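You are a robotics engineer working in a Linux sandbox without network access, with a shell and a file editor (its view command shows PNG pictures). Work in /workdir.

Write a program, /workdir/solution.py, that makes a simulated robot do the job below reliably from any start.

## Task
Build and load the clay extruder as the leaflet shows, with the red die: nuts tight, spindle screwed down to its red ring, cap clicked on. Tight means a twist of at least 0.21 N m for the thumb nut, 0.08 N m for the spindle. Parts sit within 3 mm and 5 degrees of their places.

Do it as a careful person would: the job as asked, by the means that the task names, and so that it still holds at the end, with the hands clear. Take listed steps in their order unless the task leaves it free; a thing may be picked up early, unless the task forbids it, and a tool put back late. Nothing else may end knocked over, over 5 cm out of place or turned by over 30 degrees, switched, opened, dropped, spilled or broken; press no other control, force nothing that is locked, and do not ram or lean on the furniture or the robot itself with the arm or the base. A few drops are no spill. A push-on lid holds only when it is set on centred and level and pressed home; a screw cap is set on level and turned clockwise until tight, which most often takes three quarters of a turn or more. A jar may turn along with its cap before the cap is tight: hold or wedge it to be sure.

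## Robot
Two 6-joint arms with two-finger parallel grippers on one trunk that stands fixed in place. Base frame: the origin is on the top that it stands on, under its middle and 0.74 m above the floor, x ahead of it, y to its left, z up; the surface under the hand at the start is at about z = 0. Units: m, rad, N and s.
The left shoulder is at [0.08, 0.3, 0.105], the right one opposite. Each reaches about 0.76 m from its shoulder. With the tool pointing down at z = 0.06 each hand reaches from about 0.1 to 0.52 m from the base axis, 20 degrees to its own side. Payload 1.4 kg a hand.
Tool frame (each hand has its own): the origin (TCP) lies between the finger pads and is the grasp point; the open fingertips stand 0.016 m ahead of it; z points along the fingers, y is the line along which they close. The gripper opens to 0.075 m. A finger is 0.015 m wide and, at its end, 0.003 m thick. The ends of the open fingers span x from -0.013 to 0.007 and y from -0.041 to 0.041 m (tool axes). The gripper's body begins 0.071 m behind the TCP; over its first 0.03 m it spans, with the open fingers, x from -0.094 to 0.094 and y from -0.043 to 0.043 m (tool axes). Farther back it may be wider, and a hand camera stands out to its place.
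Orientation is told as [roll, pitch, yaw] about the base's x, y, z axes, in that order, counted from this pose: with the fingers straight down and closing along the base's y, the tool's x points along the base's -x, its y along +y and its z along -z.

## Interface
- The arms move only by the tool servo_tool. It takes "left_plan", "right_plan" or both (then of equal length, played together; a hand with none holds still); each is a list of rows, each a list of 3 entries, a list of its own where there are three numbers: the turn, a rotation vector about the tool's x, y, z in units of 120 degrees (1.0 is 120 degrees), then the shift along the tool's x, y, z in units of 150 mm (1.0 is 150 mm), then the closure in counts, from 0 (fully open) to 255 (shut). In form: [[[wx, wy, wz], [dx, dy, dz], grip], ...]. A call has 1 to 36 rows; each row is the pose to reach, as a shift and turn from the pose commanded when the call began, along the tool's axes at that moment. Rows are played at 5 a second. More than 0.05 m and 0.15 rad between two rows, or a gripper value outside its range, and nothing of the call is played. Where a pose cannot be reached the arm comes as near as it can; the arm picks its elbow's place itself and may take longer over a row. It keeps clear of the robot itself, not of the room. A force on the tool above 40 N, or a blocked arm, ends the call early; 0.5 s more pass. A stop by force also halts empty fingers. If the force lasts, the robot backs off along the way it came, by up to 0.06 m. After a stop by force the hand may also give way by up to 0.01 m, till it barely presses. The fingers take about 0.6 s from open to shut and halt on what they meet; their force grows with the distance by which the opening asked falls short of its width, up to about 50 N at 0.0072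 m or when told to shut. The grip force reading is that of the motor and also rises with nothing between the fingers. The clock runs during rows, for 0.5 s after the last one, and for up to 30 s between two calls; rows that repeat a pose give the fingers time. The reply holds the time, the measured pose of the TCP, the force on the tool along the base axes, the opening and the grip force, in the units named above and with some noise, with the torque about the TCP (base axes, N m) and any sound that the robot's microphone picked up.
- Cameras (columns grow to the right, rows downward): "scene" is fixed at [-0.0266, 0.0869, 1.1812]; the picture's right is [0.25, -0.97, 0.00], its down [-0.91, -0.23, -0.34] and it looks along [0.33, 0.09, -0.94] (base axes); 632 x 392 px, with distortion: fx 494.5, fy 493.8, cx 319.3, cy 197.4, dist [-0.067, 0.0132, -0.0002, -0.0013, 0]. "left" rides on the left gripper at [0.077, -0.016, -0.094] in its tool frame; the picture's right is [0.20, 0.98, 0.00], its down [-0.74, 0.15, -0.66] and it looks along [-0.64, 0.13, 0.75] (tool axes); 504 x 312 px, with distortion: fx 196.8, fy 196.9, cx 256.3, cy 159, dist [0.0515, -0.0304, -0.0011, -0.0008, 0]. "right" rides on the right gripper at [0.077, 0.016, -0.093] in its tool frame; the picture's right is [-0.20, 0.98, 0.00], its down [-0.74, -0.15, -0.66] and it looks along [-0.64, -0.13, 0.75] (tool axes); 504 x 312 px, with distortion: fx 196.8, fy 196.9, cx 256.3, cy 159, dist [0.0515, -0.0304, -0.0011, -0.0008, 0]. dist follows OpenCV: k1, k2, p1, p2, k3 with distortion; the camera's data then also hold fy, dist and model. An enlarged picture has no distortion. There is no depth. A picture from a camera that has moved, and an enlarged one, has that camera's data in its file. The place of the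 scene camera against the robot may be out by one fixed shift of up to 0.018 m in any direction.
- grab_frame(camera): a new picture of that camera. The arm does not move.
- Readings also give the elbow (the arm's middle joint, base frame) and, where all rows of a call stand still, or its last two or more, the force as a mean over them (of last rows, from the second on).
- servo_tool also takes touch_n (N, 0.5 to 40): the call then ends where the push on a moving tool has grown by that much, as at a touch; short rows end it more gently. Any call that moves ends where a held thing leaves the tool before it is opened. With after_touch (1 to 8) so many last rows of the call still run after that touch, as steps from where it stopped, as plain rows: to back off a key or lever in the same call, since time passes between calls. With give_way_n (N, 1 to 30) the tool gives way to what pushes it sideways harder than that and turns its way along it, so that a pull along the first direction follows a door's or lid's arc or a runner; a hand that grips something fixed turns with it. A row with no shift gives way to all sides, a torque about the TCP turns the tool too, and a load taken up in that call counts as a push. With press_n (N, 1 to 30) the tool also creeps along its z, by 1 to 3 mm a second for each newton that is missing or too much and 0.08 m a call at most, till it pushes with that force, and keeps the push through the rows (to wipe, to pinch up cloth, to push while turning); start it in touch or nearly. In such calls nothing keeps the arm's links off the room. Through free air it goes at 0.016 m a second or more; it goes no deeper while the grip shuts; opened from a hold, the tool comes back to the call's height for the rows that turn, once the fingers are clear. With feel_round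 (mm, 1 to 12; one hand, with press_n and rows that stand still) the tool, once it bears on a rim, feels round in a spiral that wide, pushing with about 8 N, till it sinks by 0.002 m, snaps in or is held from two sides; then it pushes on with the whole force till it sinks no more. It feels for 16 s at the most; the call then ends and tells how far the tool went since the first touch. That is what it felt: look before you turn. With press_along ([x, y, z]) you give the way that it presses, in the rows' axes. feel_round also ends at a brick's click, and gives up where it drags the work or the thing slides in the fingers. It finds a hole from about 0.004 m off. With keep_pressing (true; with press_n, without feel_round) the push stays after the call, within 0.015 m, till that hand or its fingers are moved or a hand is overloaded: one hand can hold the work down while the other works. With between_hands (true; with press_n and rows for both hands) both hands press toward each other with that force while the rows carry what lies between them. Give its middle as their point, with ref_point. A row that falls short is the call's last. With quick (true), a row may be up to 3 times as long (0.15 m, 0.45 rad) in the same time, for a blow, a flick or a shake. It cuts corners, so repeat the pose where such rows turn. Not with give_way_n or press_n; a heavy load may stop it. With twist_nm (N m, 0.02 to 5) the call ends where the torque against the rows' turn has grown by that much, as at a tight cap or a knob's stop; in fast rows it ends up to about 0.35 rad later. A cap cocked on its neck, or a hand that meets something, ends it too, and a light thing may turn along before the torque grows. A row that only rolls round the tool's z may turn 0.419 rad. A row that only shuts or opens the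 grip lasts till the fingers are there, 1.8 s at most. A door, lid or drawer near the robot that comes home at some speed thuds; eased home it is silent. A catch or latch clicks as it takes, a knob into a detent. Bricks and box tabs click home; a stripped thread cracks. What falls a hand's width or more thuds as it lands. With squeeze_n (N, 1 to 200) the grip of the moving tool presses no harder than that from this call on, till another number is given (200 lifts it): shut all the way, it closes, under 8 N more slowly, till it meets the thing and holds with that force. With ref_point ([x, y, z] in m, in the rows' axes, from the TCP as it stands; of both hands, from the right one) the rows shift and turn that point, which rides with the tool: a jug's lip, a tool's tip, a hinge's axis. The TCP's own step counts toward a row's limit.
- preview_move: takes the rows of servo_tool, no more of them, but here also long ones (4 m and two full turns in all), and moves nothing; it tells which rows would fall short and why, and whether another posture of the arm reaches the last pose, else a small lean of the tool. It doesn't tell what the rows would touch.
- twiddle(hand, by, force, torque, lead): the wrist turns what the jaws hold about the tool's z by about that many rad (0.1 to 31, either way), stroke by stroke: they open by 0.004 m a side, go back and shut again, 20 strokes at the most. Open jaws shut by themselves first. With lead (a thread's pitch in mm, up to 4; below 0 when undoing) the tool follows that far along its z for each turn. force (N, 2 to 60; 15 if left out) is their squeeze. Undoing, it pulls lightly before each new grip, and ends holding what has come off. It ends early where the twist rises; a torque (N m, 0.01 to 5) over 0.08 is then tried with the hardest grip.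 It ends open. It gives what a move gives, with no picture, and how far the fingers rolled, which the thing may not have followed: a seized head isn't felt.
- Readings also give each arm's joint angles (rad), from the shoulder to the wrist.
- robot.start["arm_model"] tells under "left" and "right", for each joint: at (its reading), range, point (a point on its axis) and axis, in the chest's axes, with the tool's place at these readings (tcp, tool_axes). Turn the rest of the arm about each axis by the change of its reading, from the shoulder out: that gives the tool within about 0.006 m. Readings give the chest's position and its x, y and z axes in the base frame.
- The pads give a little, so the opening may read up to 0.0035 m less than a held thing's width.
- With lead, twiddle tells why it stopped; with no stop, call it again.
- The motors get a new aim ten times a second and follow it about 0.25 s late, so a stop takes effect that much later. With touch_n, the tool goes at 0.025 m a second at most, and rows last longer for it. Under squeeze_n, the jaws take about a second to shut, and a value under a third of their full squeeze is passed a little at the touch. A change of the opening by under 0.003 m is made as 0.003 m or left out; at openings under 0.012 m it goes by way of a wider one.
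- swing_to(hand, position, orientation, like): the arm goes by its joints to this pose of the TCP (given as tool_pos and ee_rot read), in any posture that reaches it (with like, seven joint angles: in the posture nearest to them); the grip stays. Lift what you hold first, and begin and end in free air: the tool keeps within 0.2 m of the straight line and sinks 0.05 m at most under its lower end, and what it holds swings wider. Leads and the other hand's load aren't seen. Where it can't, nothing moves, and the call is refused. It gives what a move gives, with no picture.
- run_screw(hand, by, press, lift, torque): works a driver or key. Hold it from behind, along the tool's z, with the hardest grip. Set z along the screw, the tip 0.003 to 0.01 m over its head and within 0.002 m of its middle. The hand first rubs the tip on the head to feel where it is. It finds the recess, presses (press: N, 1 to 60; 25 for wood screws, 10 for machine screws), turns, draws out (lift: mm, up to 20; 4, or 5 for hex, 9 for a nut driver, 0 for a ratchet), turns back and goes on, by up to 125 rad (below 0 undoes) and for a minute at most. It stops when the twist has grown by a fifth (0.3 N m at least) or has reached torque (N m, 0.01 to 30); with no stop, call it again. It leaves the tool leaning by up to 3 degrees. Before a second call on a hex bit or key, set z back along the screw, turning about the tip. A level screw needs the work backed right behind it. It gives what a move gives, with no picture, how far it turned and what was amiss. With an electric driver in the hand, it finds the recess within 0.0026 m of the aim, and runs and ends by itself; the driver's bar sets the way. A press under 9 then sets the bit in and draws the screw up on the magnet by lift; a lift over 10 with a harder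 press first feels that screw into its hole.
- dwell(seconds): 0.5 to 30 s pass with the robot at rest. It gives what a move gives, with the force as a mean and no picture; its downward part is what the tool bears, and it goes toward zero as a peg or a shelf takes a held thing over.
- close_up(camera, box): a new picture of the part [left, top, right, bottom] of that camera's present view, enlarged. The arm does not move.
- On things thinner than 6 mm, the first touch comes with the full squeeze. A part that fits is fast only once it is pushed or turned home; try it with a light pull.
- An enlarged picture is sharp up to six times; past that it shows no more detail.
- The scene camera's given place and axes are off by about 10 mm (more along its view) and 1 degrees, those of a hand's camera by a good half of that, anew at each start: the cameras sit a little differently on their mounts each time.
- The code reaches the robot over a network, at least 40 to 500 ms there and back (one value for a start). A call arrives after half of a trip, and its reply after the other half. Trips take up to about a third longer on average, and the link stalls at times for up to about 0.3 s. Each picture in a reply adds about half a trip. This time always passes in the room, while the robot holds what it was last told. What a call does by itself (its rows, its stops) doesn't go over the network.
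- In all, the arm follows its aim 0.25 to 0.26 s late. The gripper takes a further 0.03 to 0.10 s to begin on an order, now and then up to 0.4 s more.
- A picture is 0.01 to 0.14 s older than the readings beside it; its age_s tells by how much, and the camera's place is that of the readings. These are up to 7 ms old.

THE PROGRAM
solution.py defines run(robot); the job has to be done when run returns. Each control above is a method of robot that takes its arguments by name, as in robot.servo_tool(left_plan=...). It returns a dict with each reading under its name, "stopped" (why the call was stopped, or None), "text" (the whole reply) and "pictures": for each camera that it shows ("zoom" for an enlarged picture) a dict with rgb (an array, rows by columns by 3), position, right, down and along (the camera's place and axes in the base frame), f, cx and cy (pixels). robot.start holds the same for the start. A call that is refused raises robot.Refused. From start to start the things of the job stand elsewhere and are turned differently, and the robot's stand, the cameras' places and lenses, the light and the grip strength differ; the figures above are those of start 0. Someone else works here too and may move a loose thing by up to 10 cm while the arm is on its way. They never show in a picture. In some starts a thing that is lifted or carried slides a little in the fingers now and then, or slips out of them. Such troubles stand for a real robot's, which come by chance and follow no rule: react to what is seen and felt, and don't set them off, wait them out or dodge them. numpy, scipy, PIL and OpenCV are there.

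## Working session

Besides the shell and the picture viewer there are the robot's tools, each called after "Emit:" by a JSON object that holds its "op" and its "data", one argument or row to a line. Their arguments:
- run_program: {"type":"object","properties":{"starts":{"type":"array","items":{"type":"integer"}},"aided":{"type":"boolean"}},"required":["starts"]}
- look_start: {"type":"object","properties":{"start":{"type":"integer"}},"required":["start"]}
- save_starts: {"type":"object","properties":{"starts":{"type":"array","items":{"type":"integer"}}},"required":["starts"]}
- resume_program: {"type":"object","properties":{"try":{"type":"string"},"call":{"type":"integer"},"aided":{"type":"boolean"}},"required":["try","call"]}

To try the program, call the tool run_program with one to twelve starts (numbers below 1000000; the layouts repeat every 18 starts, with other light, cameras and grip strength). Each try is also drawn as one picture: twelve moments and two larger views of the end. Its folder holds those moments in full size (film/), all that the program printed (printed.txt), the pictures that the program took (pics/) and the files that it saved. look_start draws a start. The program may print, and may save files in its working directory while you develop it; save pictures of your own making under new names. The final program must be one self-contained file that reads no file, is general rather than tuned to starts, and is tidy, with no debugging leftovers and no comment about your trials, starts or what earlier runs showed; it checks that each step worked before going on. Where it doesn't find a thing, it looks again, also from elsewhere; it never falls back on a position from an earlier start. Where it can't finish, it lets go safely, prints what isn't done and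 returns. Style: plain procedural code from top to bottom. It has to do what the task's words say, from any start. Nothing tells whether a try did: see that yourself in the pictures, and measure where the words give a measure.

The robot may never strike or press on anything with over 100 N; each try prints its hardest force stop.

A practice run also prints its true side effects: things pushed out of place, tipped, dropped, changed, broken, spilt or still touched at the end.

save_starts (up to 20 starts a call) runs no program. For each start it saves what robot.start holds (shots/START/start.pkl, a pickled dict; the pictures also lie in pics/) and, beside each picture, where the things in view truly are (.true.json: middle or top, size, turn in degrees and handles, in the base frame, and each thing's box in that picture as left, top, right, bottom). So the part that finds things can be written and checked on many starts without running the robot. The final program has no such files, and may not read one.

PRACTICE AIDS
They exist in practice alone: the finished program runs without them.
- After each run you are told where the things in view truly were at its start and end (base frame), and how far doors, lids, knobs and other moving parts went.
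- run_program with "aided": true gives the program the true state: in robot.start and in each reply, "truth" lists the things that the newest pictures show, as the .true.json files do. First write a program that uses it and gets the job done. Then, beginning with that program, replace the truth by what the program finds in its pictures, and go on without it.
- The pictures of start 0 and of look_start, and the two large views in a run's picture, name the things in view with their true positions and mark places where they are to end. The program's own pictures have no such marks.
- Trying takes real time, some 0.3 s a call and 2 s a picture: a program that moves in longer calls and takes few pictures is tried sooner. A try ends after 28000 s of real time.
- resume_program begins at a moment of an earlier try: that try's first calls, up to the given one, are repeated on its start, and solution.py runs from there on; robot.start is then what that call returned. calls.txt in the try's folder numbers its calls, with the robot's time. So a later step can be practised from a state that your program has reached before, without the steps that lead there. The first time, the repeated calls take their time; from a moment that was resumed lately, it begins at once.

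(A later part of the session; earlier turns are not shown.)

```bash
cd /workdir && cat src/3_fit.py src/4_arm.py src/5_motion.py
```

```text
# ---------------------------------------------------------------- fitting outlines to pictures

def tint(rgb):
    """Two chroma channels and a weak lightness channel; their differences do not depend on the light."""
    return np.log(np.asarray(rgb, np.float32) + 10) @ np.array([[1, 0, .1], [-1, -1, .1], [0, 1, .1]], np.float32)


TINTS = {name: tint(rgb) for name, rgb in COLOURS.items()}


def axes_of(picture):
    pose = shift(*picture['position'])
    pose[:3, :3] = Rotation.from_matrix(np.array([picture[axis] for axis in ('right', 'down', 'along')]).T).as_matrix()
    return pose


def make_view(picture, pose):
    smooth = cv2.GaussianBlur(np.asarray(picture['rgb'], np.float32), (0, 0), 1.)
    return dict(smooth=smooth, tint=tint(smooth), pose=pose, f=picture['f'], centre=np.array([picture['cx'], picture['cy']]),
                size=np.array(smooth.shape[1::-1]))


def pixels(view, points):
    local = apply(inverse(view['pose']), points)
    return view['centre'] + view['f'] * local[..., :2] / np.maximum(local[..., 2:], 1e-3)


def rays(view, pixel):
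    flat = (np.asarray(pixel, float) - view['centre']) / view['f']
    return np.concatenate([flat, np.ones_like(flat[..., :1])], -1) @ view['pose'][:3, :3].T


def first_hit(view, pixel, bodies):
    """Depth and colour name of what the bodies (solids, pose) show at these pixels."""
    depth = np.full(len(pixel), np.inf)
    colour = np.full(len(pixel), 'table', dtype=object)
    way = rays(view, pixel)
    for solids, pose in bodies:
        eye, local = apply(inverse(pose), view['pose'][:3, 3]), way @ pose[:3, :3]
        for part in solids:
            slope = local @ part['planes'][:, :3].T
            reach = -(part['planes'] @ np.append(eye, 1)) / np.where(slope == 0, 1e-12, slope)
            enter = np.where(slope < 0, reach, 0).max(1)
            hit = (enter < np.where(slope >= 0, reach, np.inf).min(1)) & (enter < depth)
            depth[hit], colour[hit] = enter[hit], part['colour']
    return depth, colour


def outline(view, solids, pose, others, spacing=4):
    """Visible outline points of a body, their normals in the picture and the step of tint across them."""
    points, normals, own = [], [], []
    for part in solids:
        if apply(inverse(view['pose']) @ pose, part['points'])[:, 2].min() < .01:
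            continue
        flat = pixels(view, apply(pose, part['points']))
        loop = cv2.convexHull(flat.astype(np.float32), returnPoints=False)[:, 0]
        sides = flat[np.roll(loop, -1)] - flat[loop]
        ends = np.cumsum(norm(sides, axis=1))
        at = np.arange(spacing / 2, ends[-1], spacing)
        i = np.searchsorted(ends, at)
        length = norm(sides[i], axis=1)
        share = ((ends[i] - at) / length)[:, None]
        points.append(share * part['points'][loop[i]] + (1 - share) * part['points'][np.roll(loop, -1)[i]])
        normals.append(sides[i][:, ::-1] * [1, -1] / length[:, None])
        own += [part['colour']] * len(i)
    if not own:
        return np.zeros((0, 3)), np.zeros((0, 2)), np.zeros((0, 3))
    points, normals, own = np.vstack(points), np.vstack(normals), np.array(own, dtype=object)
    flat = pixels(view, apply(pose, points))
    keep = ((flat > 6) & (flat < view['size'] - 7)).all(1)
    points, normals, own, flat = points[keep], normals[keep], own[keep], flat[keep]
    bodies = [(solids, pose)] + list(others)
    depth, inner = first_hit(view, flat - .3 * normals, bodies)
    _, outer = first_hit(view, flat + .3 * normals, bodies)
    _, deeper = first_hit(view, flat - 3 * normals, bodies)
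    _, farther = first_hit(view, flat + 3 * normals, bodies)
    step = np.array([TINTS[a] - TINTS[b] for a, b in zip(inner, outer)]).reshape(-1, 3)
    keep = (inner == own) & (inner == deeper) & (outer == farther) & (norm(step, axis=1) > .13)
    keep &= depth > apply(inverse(view['pose']) @ pose, points)[:, 2] - .006
    return points[keep], normals[keep], step[keep]


def sample(image, pixel):
    pixel = pixel.astype(np.float32)
    return cv2.remap(image, pixel[..., 0], pixel[..., 1], cv2.INTER_LINEAR, borderMode=cv2.BORDER_REPLICATE)


def likeness(view, seen, step):
    """How well the seen steps of tint match the expected ones, 0 to 1. A lenient view gives some credit to any edge."""
    size = norm(step, axis=-1)
    along = (seen * step).sum(-1) / size
    across = np.sqrt(np.maximum((seen ** 2).sum(-1) - along ** 2, 0))
    return np.clip((along - .6 * across) / (.6 * size), view.get('lenient', 0) * np.minimum(norm(seen, axis=-1) / .15, 1), 1)


def best_shift(view, flat, normals, step, reach):
    """The shift in the picture that lays an outline best on the edges there."""
    pick = slice(None, None, max(1, len(flat) // 120))
    flat, normals, step = flat[pick], normals[pick], step[pick]
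    axis = np.linspace(-reach, reach, 2 * int(min(reach / 2, 25)) + 1)
    shifts = np.stack(np.meshgrid(axis, axis), -1).reshape(-1, 1, 2)
    gap = max(3, 1.2 * (axis[1] - axis[0]))
    seen = sample(view['tint'], flat - gap * normals + shifts) - sample(view['tint'], flat + gap * normals + shifts)
    score = likeness(view, seen, step).mean(1) - .03 * (shifts[:, 0] ** 2).sum(1) / reach ** 2
    return shifts[score.argmax(), 0], score.max()


def edges_near(view, flat, normals, step, reach):
    """Offsets along the normals to the edges within reach, and their likeness to the expected edge."""
    offsets = np.arange(-reach - 4, reach + 5)
    line = flat[:, None] + offsets[:, None] * normals[:, None]
    colours, tints = sample(view['smooth'], line), sample(view['tint'], line)
    slope = norm(colours[:, 2:] - colours[:, :-2], axis=-1)
    before, here, after = slope[:, 2:-4], slope[:, 3:-3], slope[:, 4:-2]
    peak = (here > before) & (here >= after) & (here > 3)
    fine = .5 * (before - after) / np.minimum(before - 2 * here + after, -1e-6)
    seen = (tints[:, :-8] + tints[:, 2:-6] - tints[:, 6:-2] - tints[:, 8:]) / 2
    return offsets[4:-4] + np.clip(fine, -.5, .5), likeness(view, seen, step[:, None]) * peak


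def fit(view, solids, guess, spread, others=(), search=0., pivot=None):
    """Pose of a body from its outline. spread: prior errors (3 shifts, 3 turns) or their covariance."""
    pivot = apply(guess, corners(solids).mean(0)) if pivot is None else pivot
    prior = inverse(np.diag(np.square(spread)) if np.ndim(spread) == 1 else spread)
    change, found = np.zeros(6), dict(pose=guess, score=0., count=0, weight=prior)
    distance = apply(inverse(view['pose']), pivot)[2]
    stages = [(14, (8, 6, 4, 3)), (6, (3, 2, 1.5)), (4, (1.5, 1.2, 1.2))]
    for stage, (reach, widths) in enumerate(stages):
        pose = nudged(guess, change, pivot)
        points, normals, step = outline(view, solids, pose, others)
        if len(points) < 12:
            return found
        flat = pixels(view, apply(pose, points))
        if stage == 0 and search:
            flat = flat + best_shift(view, flat, normals, step, max(6, search * view['f'] / abs(distance)))[0]
        offsets, match = edges_near(view, flat, normals, step, reach)
        rows = np.arange(len(points))
        now = np.zeros(len(points))
        for width in widths:
            vote = match * np.exp(-.5 * ((offsets - now[:, None]) / width) ** 2)
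            best = vote.argmax(1)
            weight = vote[rows, best] * (match[rows, best] > .15) / (2.5 * width ** 2)
            for _ in range(2):
                moved = [pixels(view, apply(nudged(guess, change + d, pivot), points)) for d in np.eye(7, 6, -1) * 1e-5]
                along = ((np.array(moved) - flat) * normals).sum(-1)
                slope = (along[1:] - along[0]).T / 1e-5
                total = slope.T @ (weight[:, None] * slope) + prior
                update = np.linalg.solve(total, slope.T @ (weight * (offsets[rows, best] - along[0])) - prior @ change)
                change = change + update
                now = along[0] + slope @ update
    miss = offsets[rows, best] - now
    good = (match[rows, best] > .25) & (abs(miss) < 1.5)
    return dict(pose=nudged(guess, change, pivot), score=good.mean(), count=good.sum(), weight=total, change=change,
                points=points, normals=normals, good=good, seen=flat + offsets[rows, best][:, None] * normals, miss=miss)
# ---------------------------------------------------------------- the arm's kinematics and errors

LOW = np.array([-2.5, -1.536, .58, -1.536, -1.536, -2.059])
HIGH = np.array([2.5, 2.059, 3.054, 1.536, 1.536, 2.059])
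UPPER_ARM, FOREARM, WRIST, HAND = .264, (.245, 0, .06), .074, (-.044, 0, -.1663)
DOWNWARD = np.diag([-1., 1, -1, 1])
LEFT_CAMERA = dict(position=(.077, -.016, -.093), right=(.2032, .9791, .0009), down=(-.7384, .1539, -.6566),
                   along=(-.643, .1328, .7542))
# What the readings do not show, as (typical value, spread); the calibration estimates it.
ERRORS = dict(offset=([0] * 6, [.002] + [.04] * 5), mount=([0] * 6, [.008, .008, .012] + [.008] * 3),
              base=([0, 0, -.003, 0, -.015, 0], [1e-5, 1e-5, .004, .005, .006, 1e-5]),
              sag=([.001, .002, .007, .014], [.001, .001, .003, .006]), slack=([.003] * 4, [.002] * 4),
              play=([0] * 6, [.002, 1e-5, 1e-5, 1e-5, .001, .001]), stand=([0] * 3, [.05, .05, .1]))


def links(joints):
    """Frames of the upper arm, the forearm, the wrist and the tool, from the arm's foot."""
    q = np.moveaxis(np.asarray(joints), -1, 0)
    upper = spin(2, q[0]) @ shift(.02) @ spin(1, q[1])
    fore = upper @ shift(z=UPPER_ARM) @ spin(1, q[2] - np.pi / 2)
    wrist = fore @ shift(*FOREARM) @ spin(1, q[3] - np.pi / 2)
    return upper, fore, wrist, wrist @ shift(z=-WRIST) @ spin(0, q[4]) @ spin(2, q[5]) @ shift(*HAND) @ DOWNWARD


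def foot_of(hand):
    return shift(.06, .3 if hand == 'left' else -.3, .105)


def base_of(arm):
    return arm['foot'] @ frame(*np.split(arm['errors']['base'], 2))


def tool_at(arm, joints):
    return base_of(arm) @ links(joints)[3]


def solve_links(tool):
    """Joint angles for one tool pose from the arm's foot, or an array of them; NaN where the arm is too short."""
    hand = tool @ DOWNWARD @ inverse(shift(*HAND))
    x, y, z = np.moveaxis(hand[..., :3, 3], -1, 0)
    yaw = np.arctan2(y, x)
    local = spin(2, -yaw) @ hand
    pitch = np.arctan2(local[..., 0, 2], local[..., 2, 2])
    out, up = np.hypot(x, y) - .02 + WRIST * np.sin(pitch), z + WRIST * np.cos(pitch)
    fore = norm(FOREARM)
    cosine = (out ** 2 + up ** 2 - UPPER_ARM ** 2 - fore ** 2) / (2 * UPPER_ARM * fore)
    bend = np.arccos(np.where(abs(cosine) < 1, cosine, np.nan))
    shoulder = np.arctan2(out, up) - np.arctan2(fore * np.sin(bend), UPPER_ARM + fore * cosine)
    elbow = bend + np.arctan2(FOREARM[2], FOREARM[0])
    return np.stack([yaw, shoulder, elbow, wrapped(pitch + np.pi - shoulder - elbow),
                     -np.arcsin(np.clip(local[..., 1, 2], -1, 1)), np.arctan2(local[..., 1, 0], local[..., 1, 1])], -1)


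def joints_for(arm, tool):
    return solve_links(inverse(base_of(arm)) @ tool)


def jacobian(joints):
    """Shift and turn of the TCP, in base axes, for each radian of each joint."""
    tools = links(joints + np.eye(7, 6, -1) * 1e-6)[3]
    return np.c_[tools[1:, :3, 3] - tools[0, :3, 3], rotvec(tools[1:] @ inverse(tools[0]))].T / 1e-6


def burden(joints):
    """The torques of the arm's own weight on its joints."""
    upper, fore, wrist, tool = links(joints)
    outward = spin(2, np.asarray(joints)[..., 0])[..., :3, 0]
    mass = (tool @ [-.04, 0, -.11, 1])[..., :3]
    points = upper[..., :3, 3], fore[..., :3, 3], wrist[..., :3, 3], mass
    shoulder, elbow, pitch, hand = [(point * outward).sum(-1) for point in points]
    sideways = (np.cross(mass - (wrist @ [0, 0, -WRIST, 1])[..., :3], [0, 0, -1]) * wrist[..., :3, 0]).sum(-1)
    return 9.8 * np.stack([0 * hand, 1.2 * elbow + .9 * (pitch + hand) - 3 * shoulder, .9 * (pitch + hand - 2 * elbow),
                           .9 * (hand - pitch), .7 * sideways, 0 * hand], -1)


def bending(arm, joints):
    """How far the true joints lie from the motors: fixed offsets, and sag and slack under the arm's weight."""
    torque, errors = burden(joints), arm['errors']
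    return errors['offset'] + torque * np.pad(errors['sag'], 1) + np.tanh(torque / .05) * np.pad(errors['slack'], 1)


def true_joints(arm, motor_angles, way):
    return motor_angles + bending(arm, motor_angles) + arm['errors']['play'] * way


def motors_for(arm, joints):
    return joints - bending(arm, joints - arm['errors']['offset'])


def limits(arm):
    """The least and the greatest joint angles; the shoulder stays short of the mast, behind which the hand would be trapped."""
    low, high = LOW + arm['errors']['offset'], HIGH + arm['errors']['offset']
    low[0], high[0] = (-1.7, high[0]) if arm['hand'] == 'left' else (low[0], 1.7)
    return low, high


def leeway(arm, joints):
    """Distance to the nearest joint limit, negative where the joints cannot be reached."""
    low, high = limits(arm)
    return np.nan_to_num(np.minimum(joints - low, high - joints).min(-1), nan=-1.)


def mount_of(arm):
    mount = axes_of(LEFT_CAMERA)
    if arm['hand'] == 'right':
        mount = np.diag([1, -1, 1, 1]) @ mount @ np.diag([-1, 1, 1, 1])
    return mount @ frame(*np.split(arm['errors']['mount'], 2))


def reading(arm, name):
    return np.array(arm['reply'][arm['hand'] + '_' + name])


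def motors(arm):
    """The motors' angles; they follow from the tool's reading more finely than they are read themselves."""
    q, side = reading(arm, 'joint angles'), np.sign(arm['foot'][1, 3])
    coarse = np.array([-side * q[0], q[1], q[3], q[4], side * (q[5] - np.pi / 2), side * q[6]])
    tool = frame(reading(arm, 'tool_pos'), Rotation.from_euler('xyz', reading(arm, 'ee_rot')).as_rotvec()) @ DOWNWARD
    fine = solve_links(inverse(arm['foot']) @ tool)
    return fine if abs(fine - coarse).max() < .006 else coarse


def joints_now(arm):
    return true_joints(arm, motors(arm), arm['way'])


def tool_now(arm):
    return tool_at(arm, joints_now(arm))
# ---------------------------------------------------------------- moving the soft joints

STICTION = np.array([8, 7, 10, 15, 17, 17]) / 1000  # how far a joint trails its aim, and more for each N m of burden
RUBBING = np.array([0, 2, 1.6, 5, 25, 0]) / 1000
DROOP = np.array([0, .1, .5, 1, 10, 0]) / 1000
STIFFNESS = np.array([80, 80, 70, 11, 9, 8])
WEIGHTS = dict(die=.3, barrel=1.85, slug=.7, piston=.8, crosshead=1.6, nut=.5, spindle=1., handle=.3, cap=.05)


def new_arm(robot, hand):
    arm = dict(robot=robot, hand=hand, foot=foot_of(hand), reply=robot.start, grip=0,
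               way=np.zeros(6), errors={name: np.array(value, float) for name, (value, _) in ERRORS.items()},
               lenses=robot.start['pictures'], scene=axes_of(robot.start['pictures']['scene']), things=[], doubted=[],
               fallen=set(), bare=np.zeros((0, 3)), held=None, thread=None, stiction=STICTION, heard='', barred=[],
               dice=np.random.default_rng(0))
    anchor(arm)
    return arm


def call(arm, control, **arguments):
    """Uses one of the robot's controls, keeps its readings and sounds, and notes which way each motor last turned."""
    before = motors(arm)
    try:
        arm['reply'] = getattr(arm['robot'], control)(**arguments)
    except arm['robot'].Refused as refusal:
        raise Setback(f'a move was refused ({refusal})')
    arm['heard'] += str(arm['reply'].get('heard', ''))
    arm['way'] = np.clip(arm['way'] + (motors(arm) - before) / .002, -1, 1)
    return arm['reply']


def anchor(arm):
    """Makes the commanded pose known by commanding the place where the arm stands; if refused, after the next move."""
    arm['aim'] = np.clip(motors(arm), LOW + .01, HIGH - .01)
    tool = arm['foot'] @ links(arm['aim'])[3]
    angles = Rotation.from_matrix((tool @ DOWNWARD)[:3, :3]).as_euler('xyz')
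    try:
        call(arm, 'swing_to', hand=arm['hand'], position=tool[:3, 3].tolist(), orientation=angles.tolist())
        arm['anchored'] = True
    except Setback:
        arm['anchored'] = False


def divide(start, goal, step=.04, turn=.12):
    """Evenly spaced joint rows from start to goal with no more than this shift and turn of the tool in each."""
    ends = links(np.linspace(start, goal, 21))[3]
    moves = inverse(ends[:-1]) @ ends[1:]
    count = 20 * max(norm(moves[:, :3, 3], axis=1).max() / step, norm(rotvec(moves), axis=1).max() / turn)
    return list(np.linspace(start, goal, int(count) + 2)[1:])


def play(arm, aims, **options):
    """Plays rows of motor angles. Returns why the arm stopped early, or None."""
    aims = list(np.clip(aims, LOW + .002, HIGH - .002))
    aims = [row for a, b in zip([arm['aim']] + aims, aims) for row in divide(a, b, .049, .148)]
    for first in range(0, len(aims), 36):
        batch = aims[first:first + 36]
        moves = inverse(links(arm['aim'])[3]) @ links(batch)[3]
        rows = [[(rotvec(move) / np.radians(120)).tolist(), (move[:3, 3] / .15).tolist(), arm['grip']] for move in moves]
        reply = call(arm, 'servo_tool', **{arm['hand'] + '_plan': rows}, **options)
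        arm['aim'] = batch[-1]
        stopped = reply['stopped'] or ('out of reach' if 'out of reach' in reply['text'] else None)
        if stopped == 'out of reach':
            failed = min(norm(np.array(batch) - motors(arm), axis=1).argmin() + 2, len(batch) - 1)
            arm['barred'].append(true_joints(arm, batch[failed], 0))
        if stopped:
            anchor(arm)
            return stopped
    if not arm['anchored']:
        anchor(arm)
    return None


def strain(arm, joints, push, twist):
    """How far the motors must aim beyond the joints to bear the held part, push it down and twist it clockwise."""
    if not arm['held']:
        return np.zeros(6)
    force = np.array([0, 0, WEIGHTS[upright(arm['held']['kind'])] - push])
    lever = links(joints)[3][:3, :3] @ middle_of(arm['held'])
    return jacobian(joints).T @ np.r_[force, np.cross(lever, force) - [0, 0, twist]] / STIFFNESS


def follow(arm, path, push=0., twist=0., **options):
    """Moves the motors along a path, leading each joint by its friction so that it arrives, and learns that friction."""
    path = np.array([motors(arm)] + list(path))
    steps, whole, torques = np.diff(path, axis=0), path[-1] - path[0], burden(path[1:])
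    ways = np.where(abs(steps) > .002, np.sign(steps), np.sign(whole) * (abs(whole) > .0015))
    plain = np.array([row + strain(arm, row, push, twist) for row in path[1:]]) - DROOP * torques
    aims = list(plain + ways * (arm['stiction'] + RUBBING * abs(torques)))
    stopped = play(arm, aims + [aims[-1]] * 2 + [plain[-1]], **options)
    if not (stopped or push or twist):
        short = np.clip((path[-1] - motors(arm)) * ways[-1], -.01, .01) * (whole * ways[-1] > .04)
        arm['stiction'] = np.clip(arm['stiction'] + .15 * short, STICTION / 3, STICTION * 2)
    return stopped


def between(start, goal, step=.01):
    """Tool poses along the straight line from start to goal."""
    turn = rotvec(inverse(start) @ goal)
    count = int(max(norm(goal[:3, 3] - start[:3, 3]) / step, norm(turn) / .1)) + 1
    shares = np.linspace(0, 1, count + 1)[1:]
    return np.array([shift(*(goal - start)[:3, 3] * share) @ start @ frame(turn=turn * share) for share in shares])


def aims_for(arm, tools):
    joints = joints_for(arm, np.array(tools))
    if leeway(arm, joints).min() < -.02:
        raise Setback('a pose is out of reach')
    return motors_for(arm, joints)


def glide(arm, goal, step=.01, **options):
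    """Moves the tool in a straight line."""
    return follow(arm, aims_for(arm, between(tool_now(arm), goal, step)), **options)


def settle(arm, goal, tolerance=.0007, tries=7):
    """Repeats a move until the fingertips stand at the goal, to twice the tolerance in height."""
    for _ in range(tries):
        tool = tool_now(arm)
        if norm((tool - goal)[:3] @ [0, 0, .016, 1] * [1, 1, .5]) < tolerance and norm(rotvec(inverse(goal) @ tool)) < .012:
            break
        follow(arm, aims_for(arm, [goal]))


def set_gap(arm, gap, **options):
    """Opens or shuts the fingers. Returns the gap that they reach."""
    arm['grip'] = int(np.clip(round(255 * (1 - gap / .075)), 0, 255))
    play(arm, [arm['aim']] * 3, **options)
    return reading(arm, 'finger_gap')
```

```bash
cd /workdir && cat src/7_route.py; cat dev/harness.py dev/log.py dev/t1.py dev/t2.py; cat tools/brief.sh
```

```text
# ---------------------------------------------------------------- keeping clear of things

GUARD = [rod('black', 33, 0, 78)]  # round the seated barrel, which a brush would cock
CARRY = .05  # the height at which parts are carried over the table
HAND_BALLS = np.array([(x, y, -91, 20) for x in (-74, -54, -34, -14) for y in (-23, 0, 23)]
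                      + [(-44, 0, -125, 35), (-44, 0, -150, 35)]
                      + [(20, 0, -112, 11), (42, 0, -112, 11), (62, 0, -108, 11)]) / 1000


def finger_balls(gap):
    balls = []
    for z in (14.5, 8, 0, -11, -24, -37, -50, -60, -69):
        low, high, thick = [np.interp(-z, *np.array(FINGER).T[[0, i]] * [[-1], [1]]) for i in (1, 2, 3)]
        for x in np.linspace(low + thick / 2, high - thick / 2, 4):
            balls += [(x, side * (500 * gap + thick / 2), z, thick / 2) for side in (-1, 1)]
    return np.array(balls) / 1000


def filling(solids, pose):
    """Balls (x, y, z, radius) that roughly fill a body."""
    balls = []
    for part in solids:
        radius = np.clip(part['half'].min(), .005, .012)
        axes = [np.linspace(-1, 1, int(2 * half / radius / 1.5) + 1) * max(half - radius, 0) for half in part['half']]
        centres = np.stack(np.meshgrid(*axes), -1).reshape(-1, 3)
        if part['radius']:
            centres[:, :2] /= np.maximum(norm(centres[:, :2], axis=1) / max(part['radius'] - radius, 1e-4), 1)[:, None]
        if part['half'][2] > .001:
            balls += [(*centre, radius) for centre in apply(pose, centres + part['middle'])]
    return np.array(balls)


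def tool_balls(arm, gap, held=None):
    """The hand, with the thing that it holds, as balls in the tool's frame."""
    balls = [finger_balls(gap), HAND_BALLS, [(.083, -.017 * np.sign(arm['foot'][1, 3]), -.102, .02)]]
    return np.vstack(balls + ([filling(SHAPES[held['kind']], held['pose'])] if held else []))


def in_the_way(arm, but=None):
    """The bodies to keep clear of; a thing that was not seen again counts until it is found."""
    return bodies(arm['things'] + arm['doubted'], but) + [(GUARD, barrel['pose']) for barrel in seated(arm, 'barrel')]


def distance_to(solids, pose, points):
    """Distance of points from a body, negative inside."""
    local, nearest = apply(inverse(pose), points), np.inf
    for part in solids:
        if part['half'][2] > .001:
            x, y, z = np.moveaxis(abs(local - part['middle']) - part['half'] + np.array([1, 1, 0]) * part['radius'], -1, 0)
            flat = np.hypot(np.maximum(x, 0), np.maximum(y, 0)) + np.minimum(np.maximum(x, y), 0) - part['radius']
            nearest = np.minimum(nearest, np.hypot(np.maximum(flat, 0), np.maximum(z, 0)) + np.minimum(np.maximum(flat, z), 0))
    return nearest


def placed(poses, points):
    """Points of a link for each of its poses."""
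    return np.array(points)[:, :3] @ poses[:, :3, :3].transpose(0, 2, 1) + poses[:, None, :3, 3]


def arm_balls(frames, balls):
    """Middles and radii of the balls that fill the hand, the wrist and, as the last four, the forearm."""
    _, fore, wrist, tool = frames
    points = [placed(tool, balls), placed(wrist, [(0, 0, 0), (0, 0, -WRIST), (.05, 0, -WRIST)]),
              placed(fore, [(x, 0, .06) for x in (.04, .09, .14, .19)])]
    return np.concatenate(points, 1), np.r_[balls[:, 3], [.045] * 3, [.035] * 4]


def own_room(arm, frames, balls):
    """The room between the arm and the mast, its own foot and its upper arm."""
    (points, radii), (upper, fore, _, _) = arm_balls(frames, balls), frames
    fixed = np.minimum(distance_to(MAST, np.eye(4), points), distance_to(FOOT, arm['foot'], points))
    folded = norm(points[:, :-4, None] - placed(upper, [(0, 0, z) for z in (.06, .12, .18)])[:, None], axis=-1).min(-1) - .038
    return np.min([(fixed - radii).min(1), (folded - radii[:-4]).min(1), norm(fore[:, :2, 3], axis=1) - .12], 0)


def clearance(arm, joints, balls, obstacles, floor=0.):
    """For rows of joint angles, the room between the arm and the obstacles, the table at that floor, and the robot itself."""
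    joints = np.atleast_2d(joints)
    reached = leeway(arm, joints) > .02
    room = np.full(len(joints), -1.)
    if not reached.any():
        return room
    frames = base_of(arm) @ np.array(links(joints[reached]))
    points, radii = arm_balls(frames, balls)
    height = points[..., 2] - radii
    nearest = radii + np.minimum(height - floor, 5 * height + .012)
    for solids, pose in obstacles:
        near = norm(points - pose[:3, 3], axis=-1) < norm(corners(solids), axis=1).max() + .12
        nearest[near] = np.minimum(nearest[near], distance_to(solids, pose, points[near]))
    as_read = arm['foot'] @ np.array(links(motors_for(arm, joints[reached])))  # the robot guards itself by its motors' angles
    itself = np.minimum(own_room(arm, frames, balls), own_room(arm, as_read, balls) - .002)
    room[reached] = np.minimum((nearest - radii).min(1), 2.5 * itself)  # the robot's own place is known better
    for barred in arm['barred']:
        room[reached] = np.minimum(room[reached], .2 * (norm(joints[reached] - barred, axis=1) - .15))
    return room


def hazard(arm, joints):
    """How badly a held part would land from here: from high up, tilted, or on other things."""
    if not arm['held']:
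        return np.zeros(joints.shape[:-1])
    kind, parts = arm['held']['kind'], tool_at(arm, joints) @ arm['held']['pose']
    tilt = np.arccos(np.clip(parts[..., 2, 2], -1, 1)) * (kind not in LYING)
    open_table = cv2.distanceTransform(np.uint8(~covered(arm['things'])), cv2.DIST_L2, 3) * CELL
    above_things = np.clip(2 - open_table[cells_of(parts[..., :2, 3])] / .025, 0, 1)
    return np.maximum(parts[..., 2, 3] - CARRY, 0) / .025 + tilt / .1 + 3 * above_things


def waypoints(arm, start, goal, spread):
    """Random joint angles round the way from start to goal; most of them keep a held part level and low."""
    dice, count = arm['dice'], 300
    joints = start + dice.choice(np.linspace(0, 1, 5), (count, 1)) * (goal - start) + dice.normal(0, spread, (count, 6))
    if not arm['held']:
        return joints
    parts = tool_at(arm, joints) @ arm['held']['pose']
    if arm['held']['kind'] not in LYING:
        parts[:, :3, :3] = spin(2, np.arctan2(parts[:, 1, 0], parts[:, 0, 0]))[:, :3, :3]
    parts[:, 2, 3] = CARRY + dice.choice([0, 0, 0, .02, .05, .1, .15], count)
    return np.where(dice.random((count, 1)) < spread / 3, joints, joints_for(arm, parts @ inverse(arm['held']['pose'])))


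def route(arm, goal, balls, obstacles, margin):
    """Joint waypoints to the goal that keep the margin, except near ends that lie closer. None if there is no way."""
    low, high = limits(arm)
    ends = np.clip([joints_now(arm), goal], low + .025, high - .025)
    room, tools = clearance(arm, ends, balls, obstacles) - .003, tool_at(arm, ends)

    def clear(rows, floor=0.):
        away = norm(tool_at(arm, rows)[:, None, :3, 3] - tools[:, :3, 3], axis=-1)
        allowed = np.maximum(room + .2 * np.maximum(away - .035, 0), away - .07)
        return clearance(arm, rows, balls, obstacles, floor) > np.minimum(margin, allowed.min(1))

    exits = joints_for(arm, np.array([leaned(arm, shift(z=up) @ tool @ shift(z=-back)) for tool in tools
                                      for up, back in ((.025, 0), (.06, 0), (.1, 0), (0, .05), (0, .1))]))
    nodes, tested = np.vstack([ends, exits[clear(exits)]]), {}
    for spread, neighbours in ((.15 if arm['held'] else 0, 999), (.25, 40), (.3, 24), (.4, 16), (.6, 8)):
        if spread:
            fresh = np.vstack([waypoints(arm, *ends, spread * share) for share in (1, 2)])
            nodes = np.vstack([nodes, arm['dice'].permutation(fresh[clear(fresh, .01 if arm['held'] else .06)])[:60]])
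        steps = nodes[:, None] - nodes
        risk = hazard(arm, np.array([nodes + share * steps for share in (.15, .5, .85)])).mean(0)
        lengths = norm(steps * [2, 2, 2, 1, 1, .5], axis=-1)
        for (a, b), free in tested.items():
            lengths[a, b] = lengths[a, b] if free else np.inf
        near = lengths.argsort(1).argsort(1) <= neighbours
        lengths = np.where(near | near.T, lengths * (1 + risk) + .2, np.inf)
        for _ in range(200):
            before = dijkstra(lengths, indices=1, return_predecessors=True)[1]
            path = [0]
            while path[-1] > -1 and path[-1] != 1:
                path.append(before[path[-1]])
            if path[-1] != 1:
                break
            for a, b in zip(path, path[1:]):
                if (a, b) not in tested:
                    tested[a, b] = tested[b, a] = clear(np.array(divide(nodes[a], nodes[b], .012, .06))).all()
                if not tested[a, b]:
                    lengths[a, b] = lengths[b, a] = np.inf
                    break
            else:
                return list(nodes[path[1:]])
    return None


def travel(arm, goal, margin=.025):
    """Moves through free air to these joint angles, at half the speed with a part in the hand."""
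    if leeway(arm, goal) < 0:
        raise Setback('a pose is out of reach')
    balls, pace = tool_balls(arm, reading(arm, 'finger_gap'), arm['held']), (.02, .06) if arm['held'] else (.04, .12)
    for share in (1, .5, .3):
        path = route(arm, goal, balls, in_the_way(arm), margin * share)
        if path:
            aims = [motors(arm)] + list(motors_for(arm, np.array(path)))
            stopped = follow(arm, [row for a, b in zip(aims, aims[1:]) for row in divide(a, b, *pace)])
            if stopped:
                raise Setback(f'the arm was stopped on its way ({stopped})')
            return
    raise Setback('there is no clear way for the arm')


def leaned(arm, tool, point=(0, 0, 0)):
    """The tool's pose, leaned about one of its points no more than the wrist needs: ahead, or outward off to the side."""
    pivot = apply(tool, point)
    outward = np.arctan2(*(pivot - arm['foot'][:3, 3])[1::-1])
    hinge = shift(*pivot) @ spin(2, outward - np.clip(outward, -.55, .55))
    options = hinge @ spin(1, -np.arange(0, 1.2, .01)) @ inverse(hinge) @ tool
    return options[np.argmax(leeway(arm, joints_for(arm, options)) > .03)]


def plumb(arm, tool, start, end):
    """Moves the hand straight up or down, from one height above this pose to another."""
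    heights = np.linspace(start, end, int(abs(end - start) / .012) + 2)[1:]
    return follow(arm, aims_for(arm, [leaned(arm, shift(z=z) @ tool) for z in heights]))


def rise(arm, height):
    return plumb(arm, tool_now(arm), 0, height)


def parked(arm, swing=1.9):
    """The arm swung to its own side with the hand high; it is drawn in when it points at the table."""
    shoulder = 0 if swing > 1.5 else -.45
    return np.array([swing * np.sign(arm['foot'][1, 3]), shoulder, 1 - shoulder, 1.3, 0, 0])
import pickle,time,os,traceback
np.set_printoptions(precision=1,suppress=True,linewidth=200)
def save(arm,name):
    call(arm,'dwell',seconds=.5)
    pickle.dump({k:v for k,v in arm.items() if k!='robot'},open(f'state_{name}.pkl','wb'));print('== saved',name,'t',arm['reply']['time'])
def load(robot,path):
    arm=pickle.load(open('/workdir/runs/'+path,'rb'));arm.update(robot=robot,reply=robot.start);arm.setdefault('fallen',set());return arm
def mm(T): return (T[:3,3]*1e3).round(1)
def off(T,G): return np.r_[(T-G)[:3,3]*1e3,np.degrees(rotvec(T@inverse(G)))].round(1)
ARMS=[]
_new_arm=new_arm
def new_arm(*a):
    ARMS.append(_new_arm(*a));return ARMS[-1]
_load=load
def load(*a):
    ARMS.append(_load(*a));return ARMS[-1]
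def guarded(f):
    def run(robot):
        try: f(robot)
        except Exception:
            print(''.join(traceback.format_exc().splitlines(True)[-9:]))
            for arm in ARMS:
                if 'stand' in arm: pickle.dump({k:v for k,v in arm.items() if k!='robot'},open('state_crash.pkl','wb'))
    return run
import builtins
def print(*a,**k):
    with open('log.txt','a') as f: builtins.print(*a,**k,file=f)
def _wrap(name,after):
    old=globals()[name]
    def new(*a,**k):
        t=a[0]['reply']['time'];r=old(*a,**k);after(r,t,*a,**k);return r
    globals()[name]=new
def _truth(arm,kind,cam=None):
    names=dict(die='strap die',barrel='extruder barrel',slug='clay slug',handle='wing handle',nut='thumb nut',cap='lock cap')
    return [(t['centre'],t['yaw'],t['tilt']) for t in LAST.get('truth',[]) if t['name']==names.get(kind,kind)]
LAST={};FITS=[]
_look=look
def look(arm,camera,*a,**k):
    r=arm['robot'];old=r.close_up
    class P:
        def close_up(s,**k):
            z=old(**k);LAST.clear();LAST.update(z);return z
    v=_look(dict(arm,robot=P()),camera,*a,**k);LAST['view']=v;return v
def _pic(f,tag):
    v=LAST['view'];im=np.ascontiguousarray(v['smooth'].astype(np.uint8))
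    if 'points' in f:
        for p,g in zip(pixels(v,apply(f['pose'],f['points'])),f['good']): cv2.circle(im,tuple(int(round(x)) for x in p),1,(0,255,0) if g else (255,0,255),-1)
    cv2.imwrite('fit_%03d_%s.png'%(len(FITS),tag),im[:,:,::-1]);FITS.append(1)
_fit=fit;RECENT=[]
def fit(view,*a,**k):
    r=_fit(view,*a,**k);RECENT.append((view,r));del RECENT[:-30];return r
def _mh(f,t,arm):
    fs=[r for v,r in RECENT if v.get('lenient') and v['smooth'] is LAST['view']['smooth']];f=max(fs,key=lambda r:r['score']+.08*(r is fs[0]))
    h=arm['held'];P=h['pose'];c=apply(P,[0,0,GRIPS[h['kind']][1]/1000])*1e3
    print('  held %.0f'%t,h['kind'],'gap %.1f'%(reading(arm,'finger_gap')*1e3),'fit %.2f/%d'%(f['score'],f['count']),c,'lean %.1f side %.1f'%(np.degrees(np.arctan2(-P[0,2],-P[2,2])),np.degrees(P[1,2])),_truth(arm,h['kind'])[:1] or '');_pic(f,h['kind'])
_wrap('measure_held',_mh)
def _ss(r,t,arm,guide,point): f=RECENT[-1][1];print('  guide',guide['kind'],r*1e3,'%.2f/%d'%(f['score'],f['count']));_pic(f,'guide')
_wrap('seen_shift',_ss)
_wrap('grasp',lambda r,t,arm,th,g:print('  grasp %.0f'%t,th['kind'],r,'lean %.0f'%np.degrees(np.arccos(-g[2,2])),mm(th['pose']),'at %.0f yaw %.0f'%(1e3*apply(g,[0,0,.011])[0],np.degrees(np.arctan2(-g[0,1],g[1,1]))),'FAINT'*bool(th.get('faint')),'gap %.1f'%(reading(arm,'finger_gap')*1e3)))
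_wrap('choose_detour',lambda r,t,arm,th,*a:print('  detour',th['kind'],'room %.1f'%(r[0]*1e3),'lean %.0f'%np.degrees(np.arccos(-r[1][2,2])),mm(r[2])))
_ih=is_holding
def is_holding(arm):
    r=_ih(arm)
    if not r: print('  NOT HOLDING',arm['held']['kind'],reading(arm,'finger_gap'))
    return r
_wrap('lay_down',lambda r,t,arm,g:print('  laid',mm(g)))
_wrap('check',lambda r,t,arm,th,*d:r or print('  not seen',th['kind'],'kept' if any(x is th for x in arm['things']) else 'FORGOTTEN'))
_lower=lower
def lower(arm,goal):
    global glide
    old=glide;out=[]
    def glide(a,g,*p,**k):
        out.append('%s'%off(tool_now(a),goal)[:3]);r=old(a,g,*p,**k);out.append('>%.0f'%((g-goal)[2,3]*1e3)+(' '+r if r else ''));return r
    try: return _lower(arm,goal)
    finally:
        glide=old;sg=(goal@arm['held']['pose']-goal@mount_of(arm))[:3,3] if arm['held'] else [1,0]
        print('  lower',arm['held'] and arm['held']['kind'],'n=%d'%sum(o.startswith('>%.0f'%(FREE[arm['held']['kind']][0]*1e3)) for o in out),'sight',apply(spin(2,-np.arctan2(sg[1],sg[0])),off(tool_now(arm),goal)[:3]),' '.join(out[2:40]),off(tool_now(arm),goal),reading(arm,'wrist_force'))
def _in(f,t,arm,thing,seat): kind=thing['kind'];print('  inspect',kind,off(f['pose'],seat),'%.2f/%d'%(f['score'],f['count']),_truth(arm,kind));_pic(f,'in_'+kind)
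_wrap('inspect',_in)
_wrap('bore_lightness',lambda r,t,arm:print('  bore %.2f'%r))
def _st(r,t,arm,thread):
    print('%.0f%s'%(np.degrees(r[0]),'' if not r[1] else '!' if 'torque' in r[1] else '~' if 'left the' in r[1] else r[1]),end=' ')
    if 'truth' in arm['robot'].start:
        tq=reading(arm,'torque');look(arm,arm['hand'])
        T=sorted(_truth(arm,thread['kind']),key=lambda x:norm(np.array(x[0])-thread['pose'][:3,3]))[:1]
        with open('strokes.txt','a') as f: builtins.print(thread['kind'],'%.0f'%np.degrees(r[0]),(r[1] or '')[-90:].replace(' ','_') or '-',tq[2],*(T[0] if T else ['none']),file=f)
_wrap('stroke',_st)
_wrap('is_tight',lambda r,t,arm,th:print('[%s %.2f %.0f]'%(r,reading(arm,'torque')[2],np.degrees(th['yaws'][0]-heading(tool_now(arm)@inverse(th['grip'])))),end=' '))
_measure=measure
def measure(arm,camera,kind,guess,doubt,listed=None,give=0.):
    r=_measure(arm,camera,kind,guess,doubt,listed,give)
    if upright(kind) in arm['fallen'] and r[1]>.1: print('  fallen %.0f'%arm['reply']['time'],camera,kind,'listed'*bool(listed)+'CH'*bool(arm['changed'][cells_of(middle_of(dict(kind=kind,pose=r[0]))[:2])]),'%.2f'%r[1],(middle_of(dict(kind=kind,pose=r[0]))*1e3).round(),'tilt %.0f'%np.degrees(np.arccos(np.clip(r[0][2,2],-1,1))),_truth(arm,upright(kind)) or '')
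    if listed:
        with open('checks.txt','a') as f: builtins.print('%.0f'%arm['reply']['time'],kind.replace(' ','_'),doubt,'%.2f'%r[1],*off(r[0],guess)[:3],file=f)
        if r[1]<.3 and LAST.get('view'):
            p,n,_=outline(LAST['view'],SHAPES[kind],r[0],[]);_pic(dict(pose=r[0],points=p,good=np.ones(len(p))),'check_%s_%02d'%(kind[:5],100*r[1]))
    return r
_wrap('ring_height',lambda r,t,arm:print('  ring %.1f'%(r*1e3),_truth(arm,'spindle')))
_call=call
def call(arm,control,**k):
    r=_call(arm,control,**k)
    if r.get('heard'): print('  HEARD',r['heard'],r['time'])
    if r.get('stopped') and 'twist_nm' not in k: print('  STOP',r['stopped'][:70],r['time'])
    return r
_follow=follow
def follow(arm,path,*a,**k):
    q0=motors(arm);t=arm['reply']['time'];r=_follow(arm,path,*a,**k)
    with open('moves.pkl','ab') as f: pickle.dump(dict(q0=q0,path=np.array(path),q1=motors(arm),aim=arm['aim'],held=arm['held'] and arm['held']['kind'],hand=arm['hand'],t=t,t1=arm['reply']['time'],k=k,r=r),f)
    return r

_attempt=attempt
def attempt(arm,step,*a):
    def logged(arm):
        try: return step(arm)
        except Setback:
            print('  at',' < '.join(f.name for f in traceback.extract_tb(sys.exc_info()[2])[:0:-1] if f.name!='new'),'t',arm['reply']['time']);raise
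    print('#',step.__name__,arm['reply']['time']);r=_attempt(arm,logged,*a)
    N.append(1);pickle.dump({k:v for k,v in arm.items() if k!='robot'},open('state_%02d.pkl'%len(N),'wb'));return r
N=[]
import sys
run=guarded(run)
def run(robot):
    arm=load(robot,'075_start89/state_05.pkl');anchor(arm)
    forget(arm,loose(arm,'slug')[0]);arm['fallen'].add('slug');arm['grip']=255
    attempt(arm,load_slug,3)
run=guarded(run)
#!/bin/bash
# usage: brief.sh NNN -> only the unusual lines of a batch
cd /workdir
for d in runs/$1_*; do echo "=== $d $(tail -1 $d/calls.txt | cut -d' ' -f1-3) $(tail -1 $d/log.txt | cut -c1-60)"; grep "Setback\|^  at \|FORGOT\|grasp.*False\|lower.*n=[5-9]\|lower.*n=1[0-9]\|Error\|line [0-9]\|held.* fit 0\.[0-5]" $d/log.txt | sed 's/the arm was stopped on its way/STOP/;s/; the commanded pose.*//' | cut -c1-${2:-100} | head -${3:-12}; done
```

```bash
cd /workdir && f(){ echo "=== $1 $2"; awk -v a="$2" -v b="$3" '$0~a{p=1} p{print} p&&$0~b{exit}' runs/079_start$1/log.txt | cut -c1-${4:-170} | head -${5:-40}; }; f 3 "RESULT nut True 99" "RESULT spindle" 170 45; f 2 "DROP nut row 13" "RESULT nut" 170 45
```

```text
=== 3 RESULT nut True 99
RESULT nut True 99 s 
# dry_spindle 1340.5
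  detour spindle room 11.0 lean 82 [ 126.5 -401.8    5.5]
  STOP stopped in row 6 (right hand): the held thing left the tool; the comma 1372.2
  NOT HOLDING spindle 0.0
  at measure_held < grasp < take < step t 1373.3
Setback: the spindle is no longer between the fingers.
  NOT HOLDING spindle 0.0
  NOT HOLDING spindle 0.0
  fallen 1382 right spindle  0.33 [ 298. -628.   12.] tilt 82 [([0.303, -0.624, 0.012], 11.0, 82)]
  fallen 1382 right spindle  0.16 [ 287. -653.   12.] tilt 82 [([0.303, -0.624, 0.012], 11.0, 82)]
  fallen 1382 right spindle  0.33 [ 298. -628.   12.] tilt 82 [([0.303, -0.624, 0.012], 11.0, 82)]
  fallen 1382 right spindle  0.17 [ 287. -653.   12.] tilt 82 [([0.303, -0.624, 0.012], 11.0, 82)]
  fallen 1402 scene spindle CH 0.20 [  -0. -218.   12.] tilt 82 [([0.303, -0.624, 0.012], 11.0, 82)]
  fallen 1402 scene spindle  0.26 [ 118. -269.   12.] tilt 82 [([0.303, -0.624, 0.012], 11.0, 82)]
  fallen 1402 scene spindle  0.19 [ 297. -342.   12.] tilt 82 [([0.303, -0.624, 0.012], 11.0, 82)]
  not seen cap kept
  fallen 1444 right spindle CH 0.48 [ 289. -328.   12.] tilt 82 [([0.303, -0.624, 0.012], 11.0, 82)]
  not seen yellow die kept
  fallen 1465 right nut listedCH 0.78 [446. -63.   8.] tilt 0 [([0.447, -0.058, 0.008], -39.0, 0), ([0.318, -0.461, 0.008], 123.0, 180)]
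  fallen 1465 right spindle  0.21 [517. -57.  12.] tilt 82 [([0.303, -0.624, 0.012], 11.0, 82)]
  fallen 1465 right spindle  0.20 [515. -33.  12.] tilt 82 [([0.303, -0.624, 0.012], 11.0, 82)]
  not seen nut kept
  fallen 1492 right spindle  0.21 [ 300. -627.   12.] tilt 82 [([0.303, -0.624, 0.012], 11.0, 82)]
  fallen 1492 right spindle  0.10 [ 287. -653.   12.] tilt 82 [([0.303, -0.624, 0.012], 11.0, 82)]
  fallen 1511 right spindle  0.26 [511. -21.  12.] tilt 82 [([0.303, -0.624, 0.012], 11.0, 82)]
  fallen 1511 right spindle  0.26 [511. -33.  12.] tilt 82 [([0.303, -0.624, 0.012], 11.0, 82)]
  fallen 1529 right spindle  0.30 [ 300. -627.   12.] tilt 82 [([0.303, -0.624, 0.012], 11.0, 82)]
  fallen 1529 right spindle  0.14 [ 289. -651.   12.] tilt 82 [([0.303, -0.624, 0.012], 11.0, 82)]
  fallen 1541 right spindle  0.14 [ 289. -653.   12.] tilt 82 [([0.303, -0.624, 0.012], 11.0, 82)]
  fallen 1541 right spindle  0.26 [ 299. -628.   12.] tilt 82 [([0.303, -0.624, 0.012], 11.0, 82)]
  fallen 1541 right spindle CH 0.16 [ 337. -351.   12.] tilt 82 [([0.303, -0.624, 0.012], 11.0, 82)]
  fallen 1565 right spindle  0.21 [517. -43.  12.] tilt 82 [([0.303, -0.624, 0.012], 11.0, 82)]
  fallen 1565 right spindle  0.22 [517. -60.  12.] tilt 82 [([0.303, -0.624, 0.012], 11.0, 82)]
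  fallen 1565 right spindle  0.25 [ 298. -628.   12.] tilt 82 [([0.303, -0.624, 0.012], 11.0, 82)]
  fallen 1588 right spindle CH 0.13 [ 282. -301.   12.] tilt 82 [([0.303, -0.624, 0.012], 11.0, 82)]
  fallen 1588 right spindle CH 0.10 [ 282. -322.   12.] tilt 82 [([0.303, -0.624, 0.012], 11.0, 82)]
  fallen 1612 right spindle  0.19 [518. -46.  12.] tilt 82 [([0.303, -0.624, 0.012], 11.0, 82)]
  fallen 1612 right spindle  0.22 [519. -69.  12.] tilt 82 [([0.303, -0.624, 0.012], 11.0, 82)]
  not seen nut kept
  fallen 1636 right spindle  0.14 [ 534. -221.   12.] tilt 82 [([0.303, -0.624, 0.012], 11.0, 82)]
  fallen 1662 right spindle  0.10 [ 570. -277.   12.] tilt 82 [([0.303, -0.624, 0.012], 11.0, 82)]
  fallen 1662 right spindle  0.16 [ 608. -276.   12.] tilt 82 [([0.303, -0.624, 0.012], 11.0, 82)]
  not seen cap kept
  not seen block kept
=== 2 DROP nut row 13
  DROP nut row 13 [457.  190.4 139.9] t 1032.9 calls 628
  at travel < step t 1033.8
Setback: the arm was stopped on its way (TEST DROP).
  NOT HOLDING nut 0.0
  NOT HOLDING nut 0.0
  not seen piston kept
  fallen 1041 left nut listed 0.81 [502. 138.   8.] tilt 0 [([0.351, 0.151, 0.014], -91.0, 90), ([0.498, 0.135, 0.008], 173.0, 0)]
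  fallen 1041 left tipped nut  0.16 [500. 138.  15.] tilt 90 [([0.351, 0.151, 0.014], -91.0, 90), ([0.498, 0.135, 0.008], 173.0, 0)]
  fallen 1056 left nut listed 0.73 [502. 140.   8.] tilt 0 [([0.351, 0.151, 0.014], -91.0, 90), ([0.498, 0.135, 0.008], 173.0, 0)]
  fallen 1056 left tipped nut  0.13 [499. 141.  15.] tilt 90 [([0.351, 0.151, 0.014], -91.0, 90), ([0.498, 0.135, 0.008], 173.0, 0)]
  not seen nut kept
  grasp 1056 nut False lean 30 [502.4 139.8   0. ] at -0 yaw -0  gap 46.1
  fallen 1089 scene nut  0.79 [505. 137.   8.] tilt 0 [([0.351, 0.151, 0.014], -91.0, 90), ([0.498, 0.135, 0.008], 173.0, 0)]
  fallen 1089 scene nut CH 0.18 [353. 151.   8.] tilt 0 [([0.351, 0.151, 0.014], -91.0, 90), ([0.498, 0.135, 0.008], 173.0, 0)]
  fallen 1089 scene tipped nut CH 0.75 [357. 152.  15.] tilt 90 [([0.351, 0.151, 0.014], -91.0, 90), ([0.498, 0.135, 0.008], 173.0, 0)]
  fallen 1089 scene tipped nut  0.53 [507. 136.  15.] tilt 90 [([0.351, 0.151, 0.014], -91.0, 90), ([0.498, 0.135, 0.008], 173.0, 0)]
  fallen 1089 scene nut  0.18 [246. 435.   8.] tilt 0 [([0.351, 0.151, 0.014], -91.0, 90), ([0.498, 0.135, 0.008], 173.0, 0)]
  fallen 1108 left piston listedCH 0.75 [336. 119.  18.] tilt 0 [([0.33, 0.117, 0.018], 166.0, 0)]
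  fallen 1108 left tipped nut listedCH 0.79 [355. 153.  15.] tilt 90 [([0.351, 0.151, 0.014], -91.0, 90), ([0.498, 0.135, 0.008], 173.0, 0)]
  fallen 1108 left nut listed 0.73 [501. 139.   8.] tilt 0 [([0.351, 0.151, 0.014], -91.0, 90), ([0.498, 0.135, 0.008], 173.0, 0)]
  detour tipped nut room 1.2 lean 83 [ 99.7 717.7  14.7]
  detour piston room 11.1 lean 0 [351.8 479.2   0. ]
  fallen 1122 left piston listedCH 0.70 [337. 118.  15.] tilt 0 [([0.33, 0.117, 0.018], 166.0, 0)]
  held 1138 piston gap 20.9 fit 0.79/133 [-1.  -0.3  9.8] lean -0.5 side -1.3 [([0.33, 0.117, 0.042], 166.0, 1)]
  grasp 1108 piston True lean 0 [337.4 117.8  -2.7] at 0 yaw -60  gap 20.9
  fallen 1161 left piston listed 0.82 [352. 479.  18.] tilt 0 [([0.346, 0.475, 0.018], -74.0, 0)]
  laid [351.8 479.2  37. ]
  fallen 1169 left tipped nut listedCH 0.76 [356. 154.  15.] tilt 90 [([0.351, 0.151, 0.014], -91.0, 90), ([0.498, 0.135, 0.008], 173.0, 0)]
  fallen 1169 left nut listed 0.73 [502. 139.   8.] tilt 0 [([0.351, 0.151, 0.014], -91.0, 90), ([0.498, 0.135, 0.008], 173.0, 0)]
  fallen 1178 left tipped nut listedCH 0.39 [359. 154.  12.] tilt 90 [([0.351, 0.151, 0.014], -91.0, 90), ([0.498, 0.135, 0.008], 173.0, 0)]
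  grasp 1169 tipped nut False lean 42 [366.  157.4  11.7] at 2 yaw 180  gap 46.1
  detour tipped nut room 9.1 lean 64 [ 66.5 637.4  14.7]
  fallen 1187 left tipped nut listedCH 0.64 [358. 154.  12.] tilt 90 [([0.351, 0.151, 0.014], -91.0, 90), ([0.498, 0.135, 0.008], 173.0, 0)]
  grasp 1178 tipped nut False lean 64 [366.  153.3  11.7] at 3 yaw 180  gap 46.1
  fallen 1192 left tipped nut listedCH 0.41 [358. 154.  12.] tilt 90 [([0.351, 0.151, 0.014], -91.0, 90), ([0.498, 0.135, 0.008], 173.0, 0)]
  grasp 1187 tipped nut False lean 42 [365.7 157.6  11.7] at 2 yaw 180  gap 46.1
  detour tipped nut room 9.1 lean 64 [346.9  96.   14.7]
  fallen 1201 left tipped nut listedCH 0.63 [358. 153.  12.] tilt 90 [([0.351, 0.151, 0.014], -91.0, 90), ([0.498, 0.135, 0.008], 173.0, 0)]
  grasp 1192 tipped nut False lean 64 [366.  153.   11.7] at 3 yaw 180  gap 46.1
  fallen 1207 left tipped nut listedCH 0.40 [359. 154.  12.] tilt 90 [([0.351, 0.151, 0.014], -91.0, 90), ([0.498, 0.135, 0.008], 173.0, 0)]
  grasp 1201 tipped nut False lean 42 [366.6 157.6  11.7] at 2 yaw 180  gap 46.1
  detour tipped nut room 9.2 lean 64 [ 65.1 677.4  14.7]
  fallen 1216 left tipped nut listedCH 0.61 [358. 153.  12.] tilt 90 [([0.351, 0.151, 0.014], -91.0, 90), ([0.498, 0.135, 0.008], 173.0, 0)]
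  grasp 1207 tipped nut False lean 64 [366.1 153.3  11.7] at 3 yaw 180  gap 46.1
  at take < step t 1216.2
```

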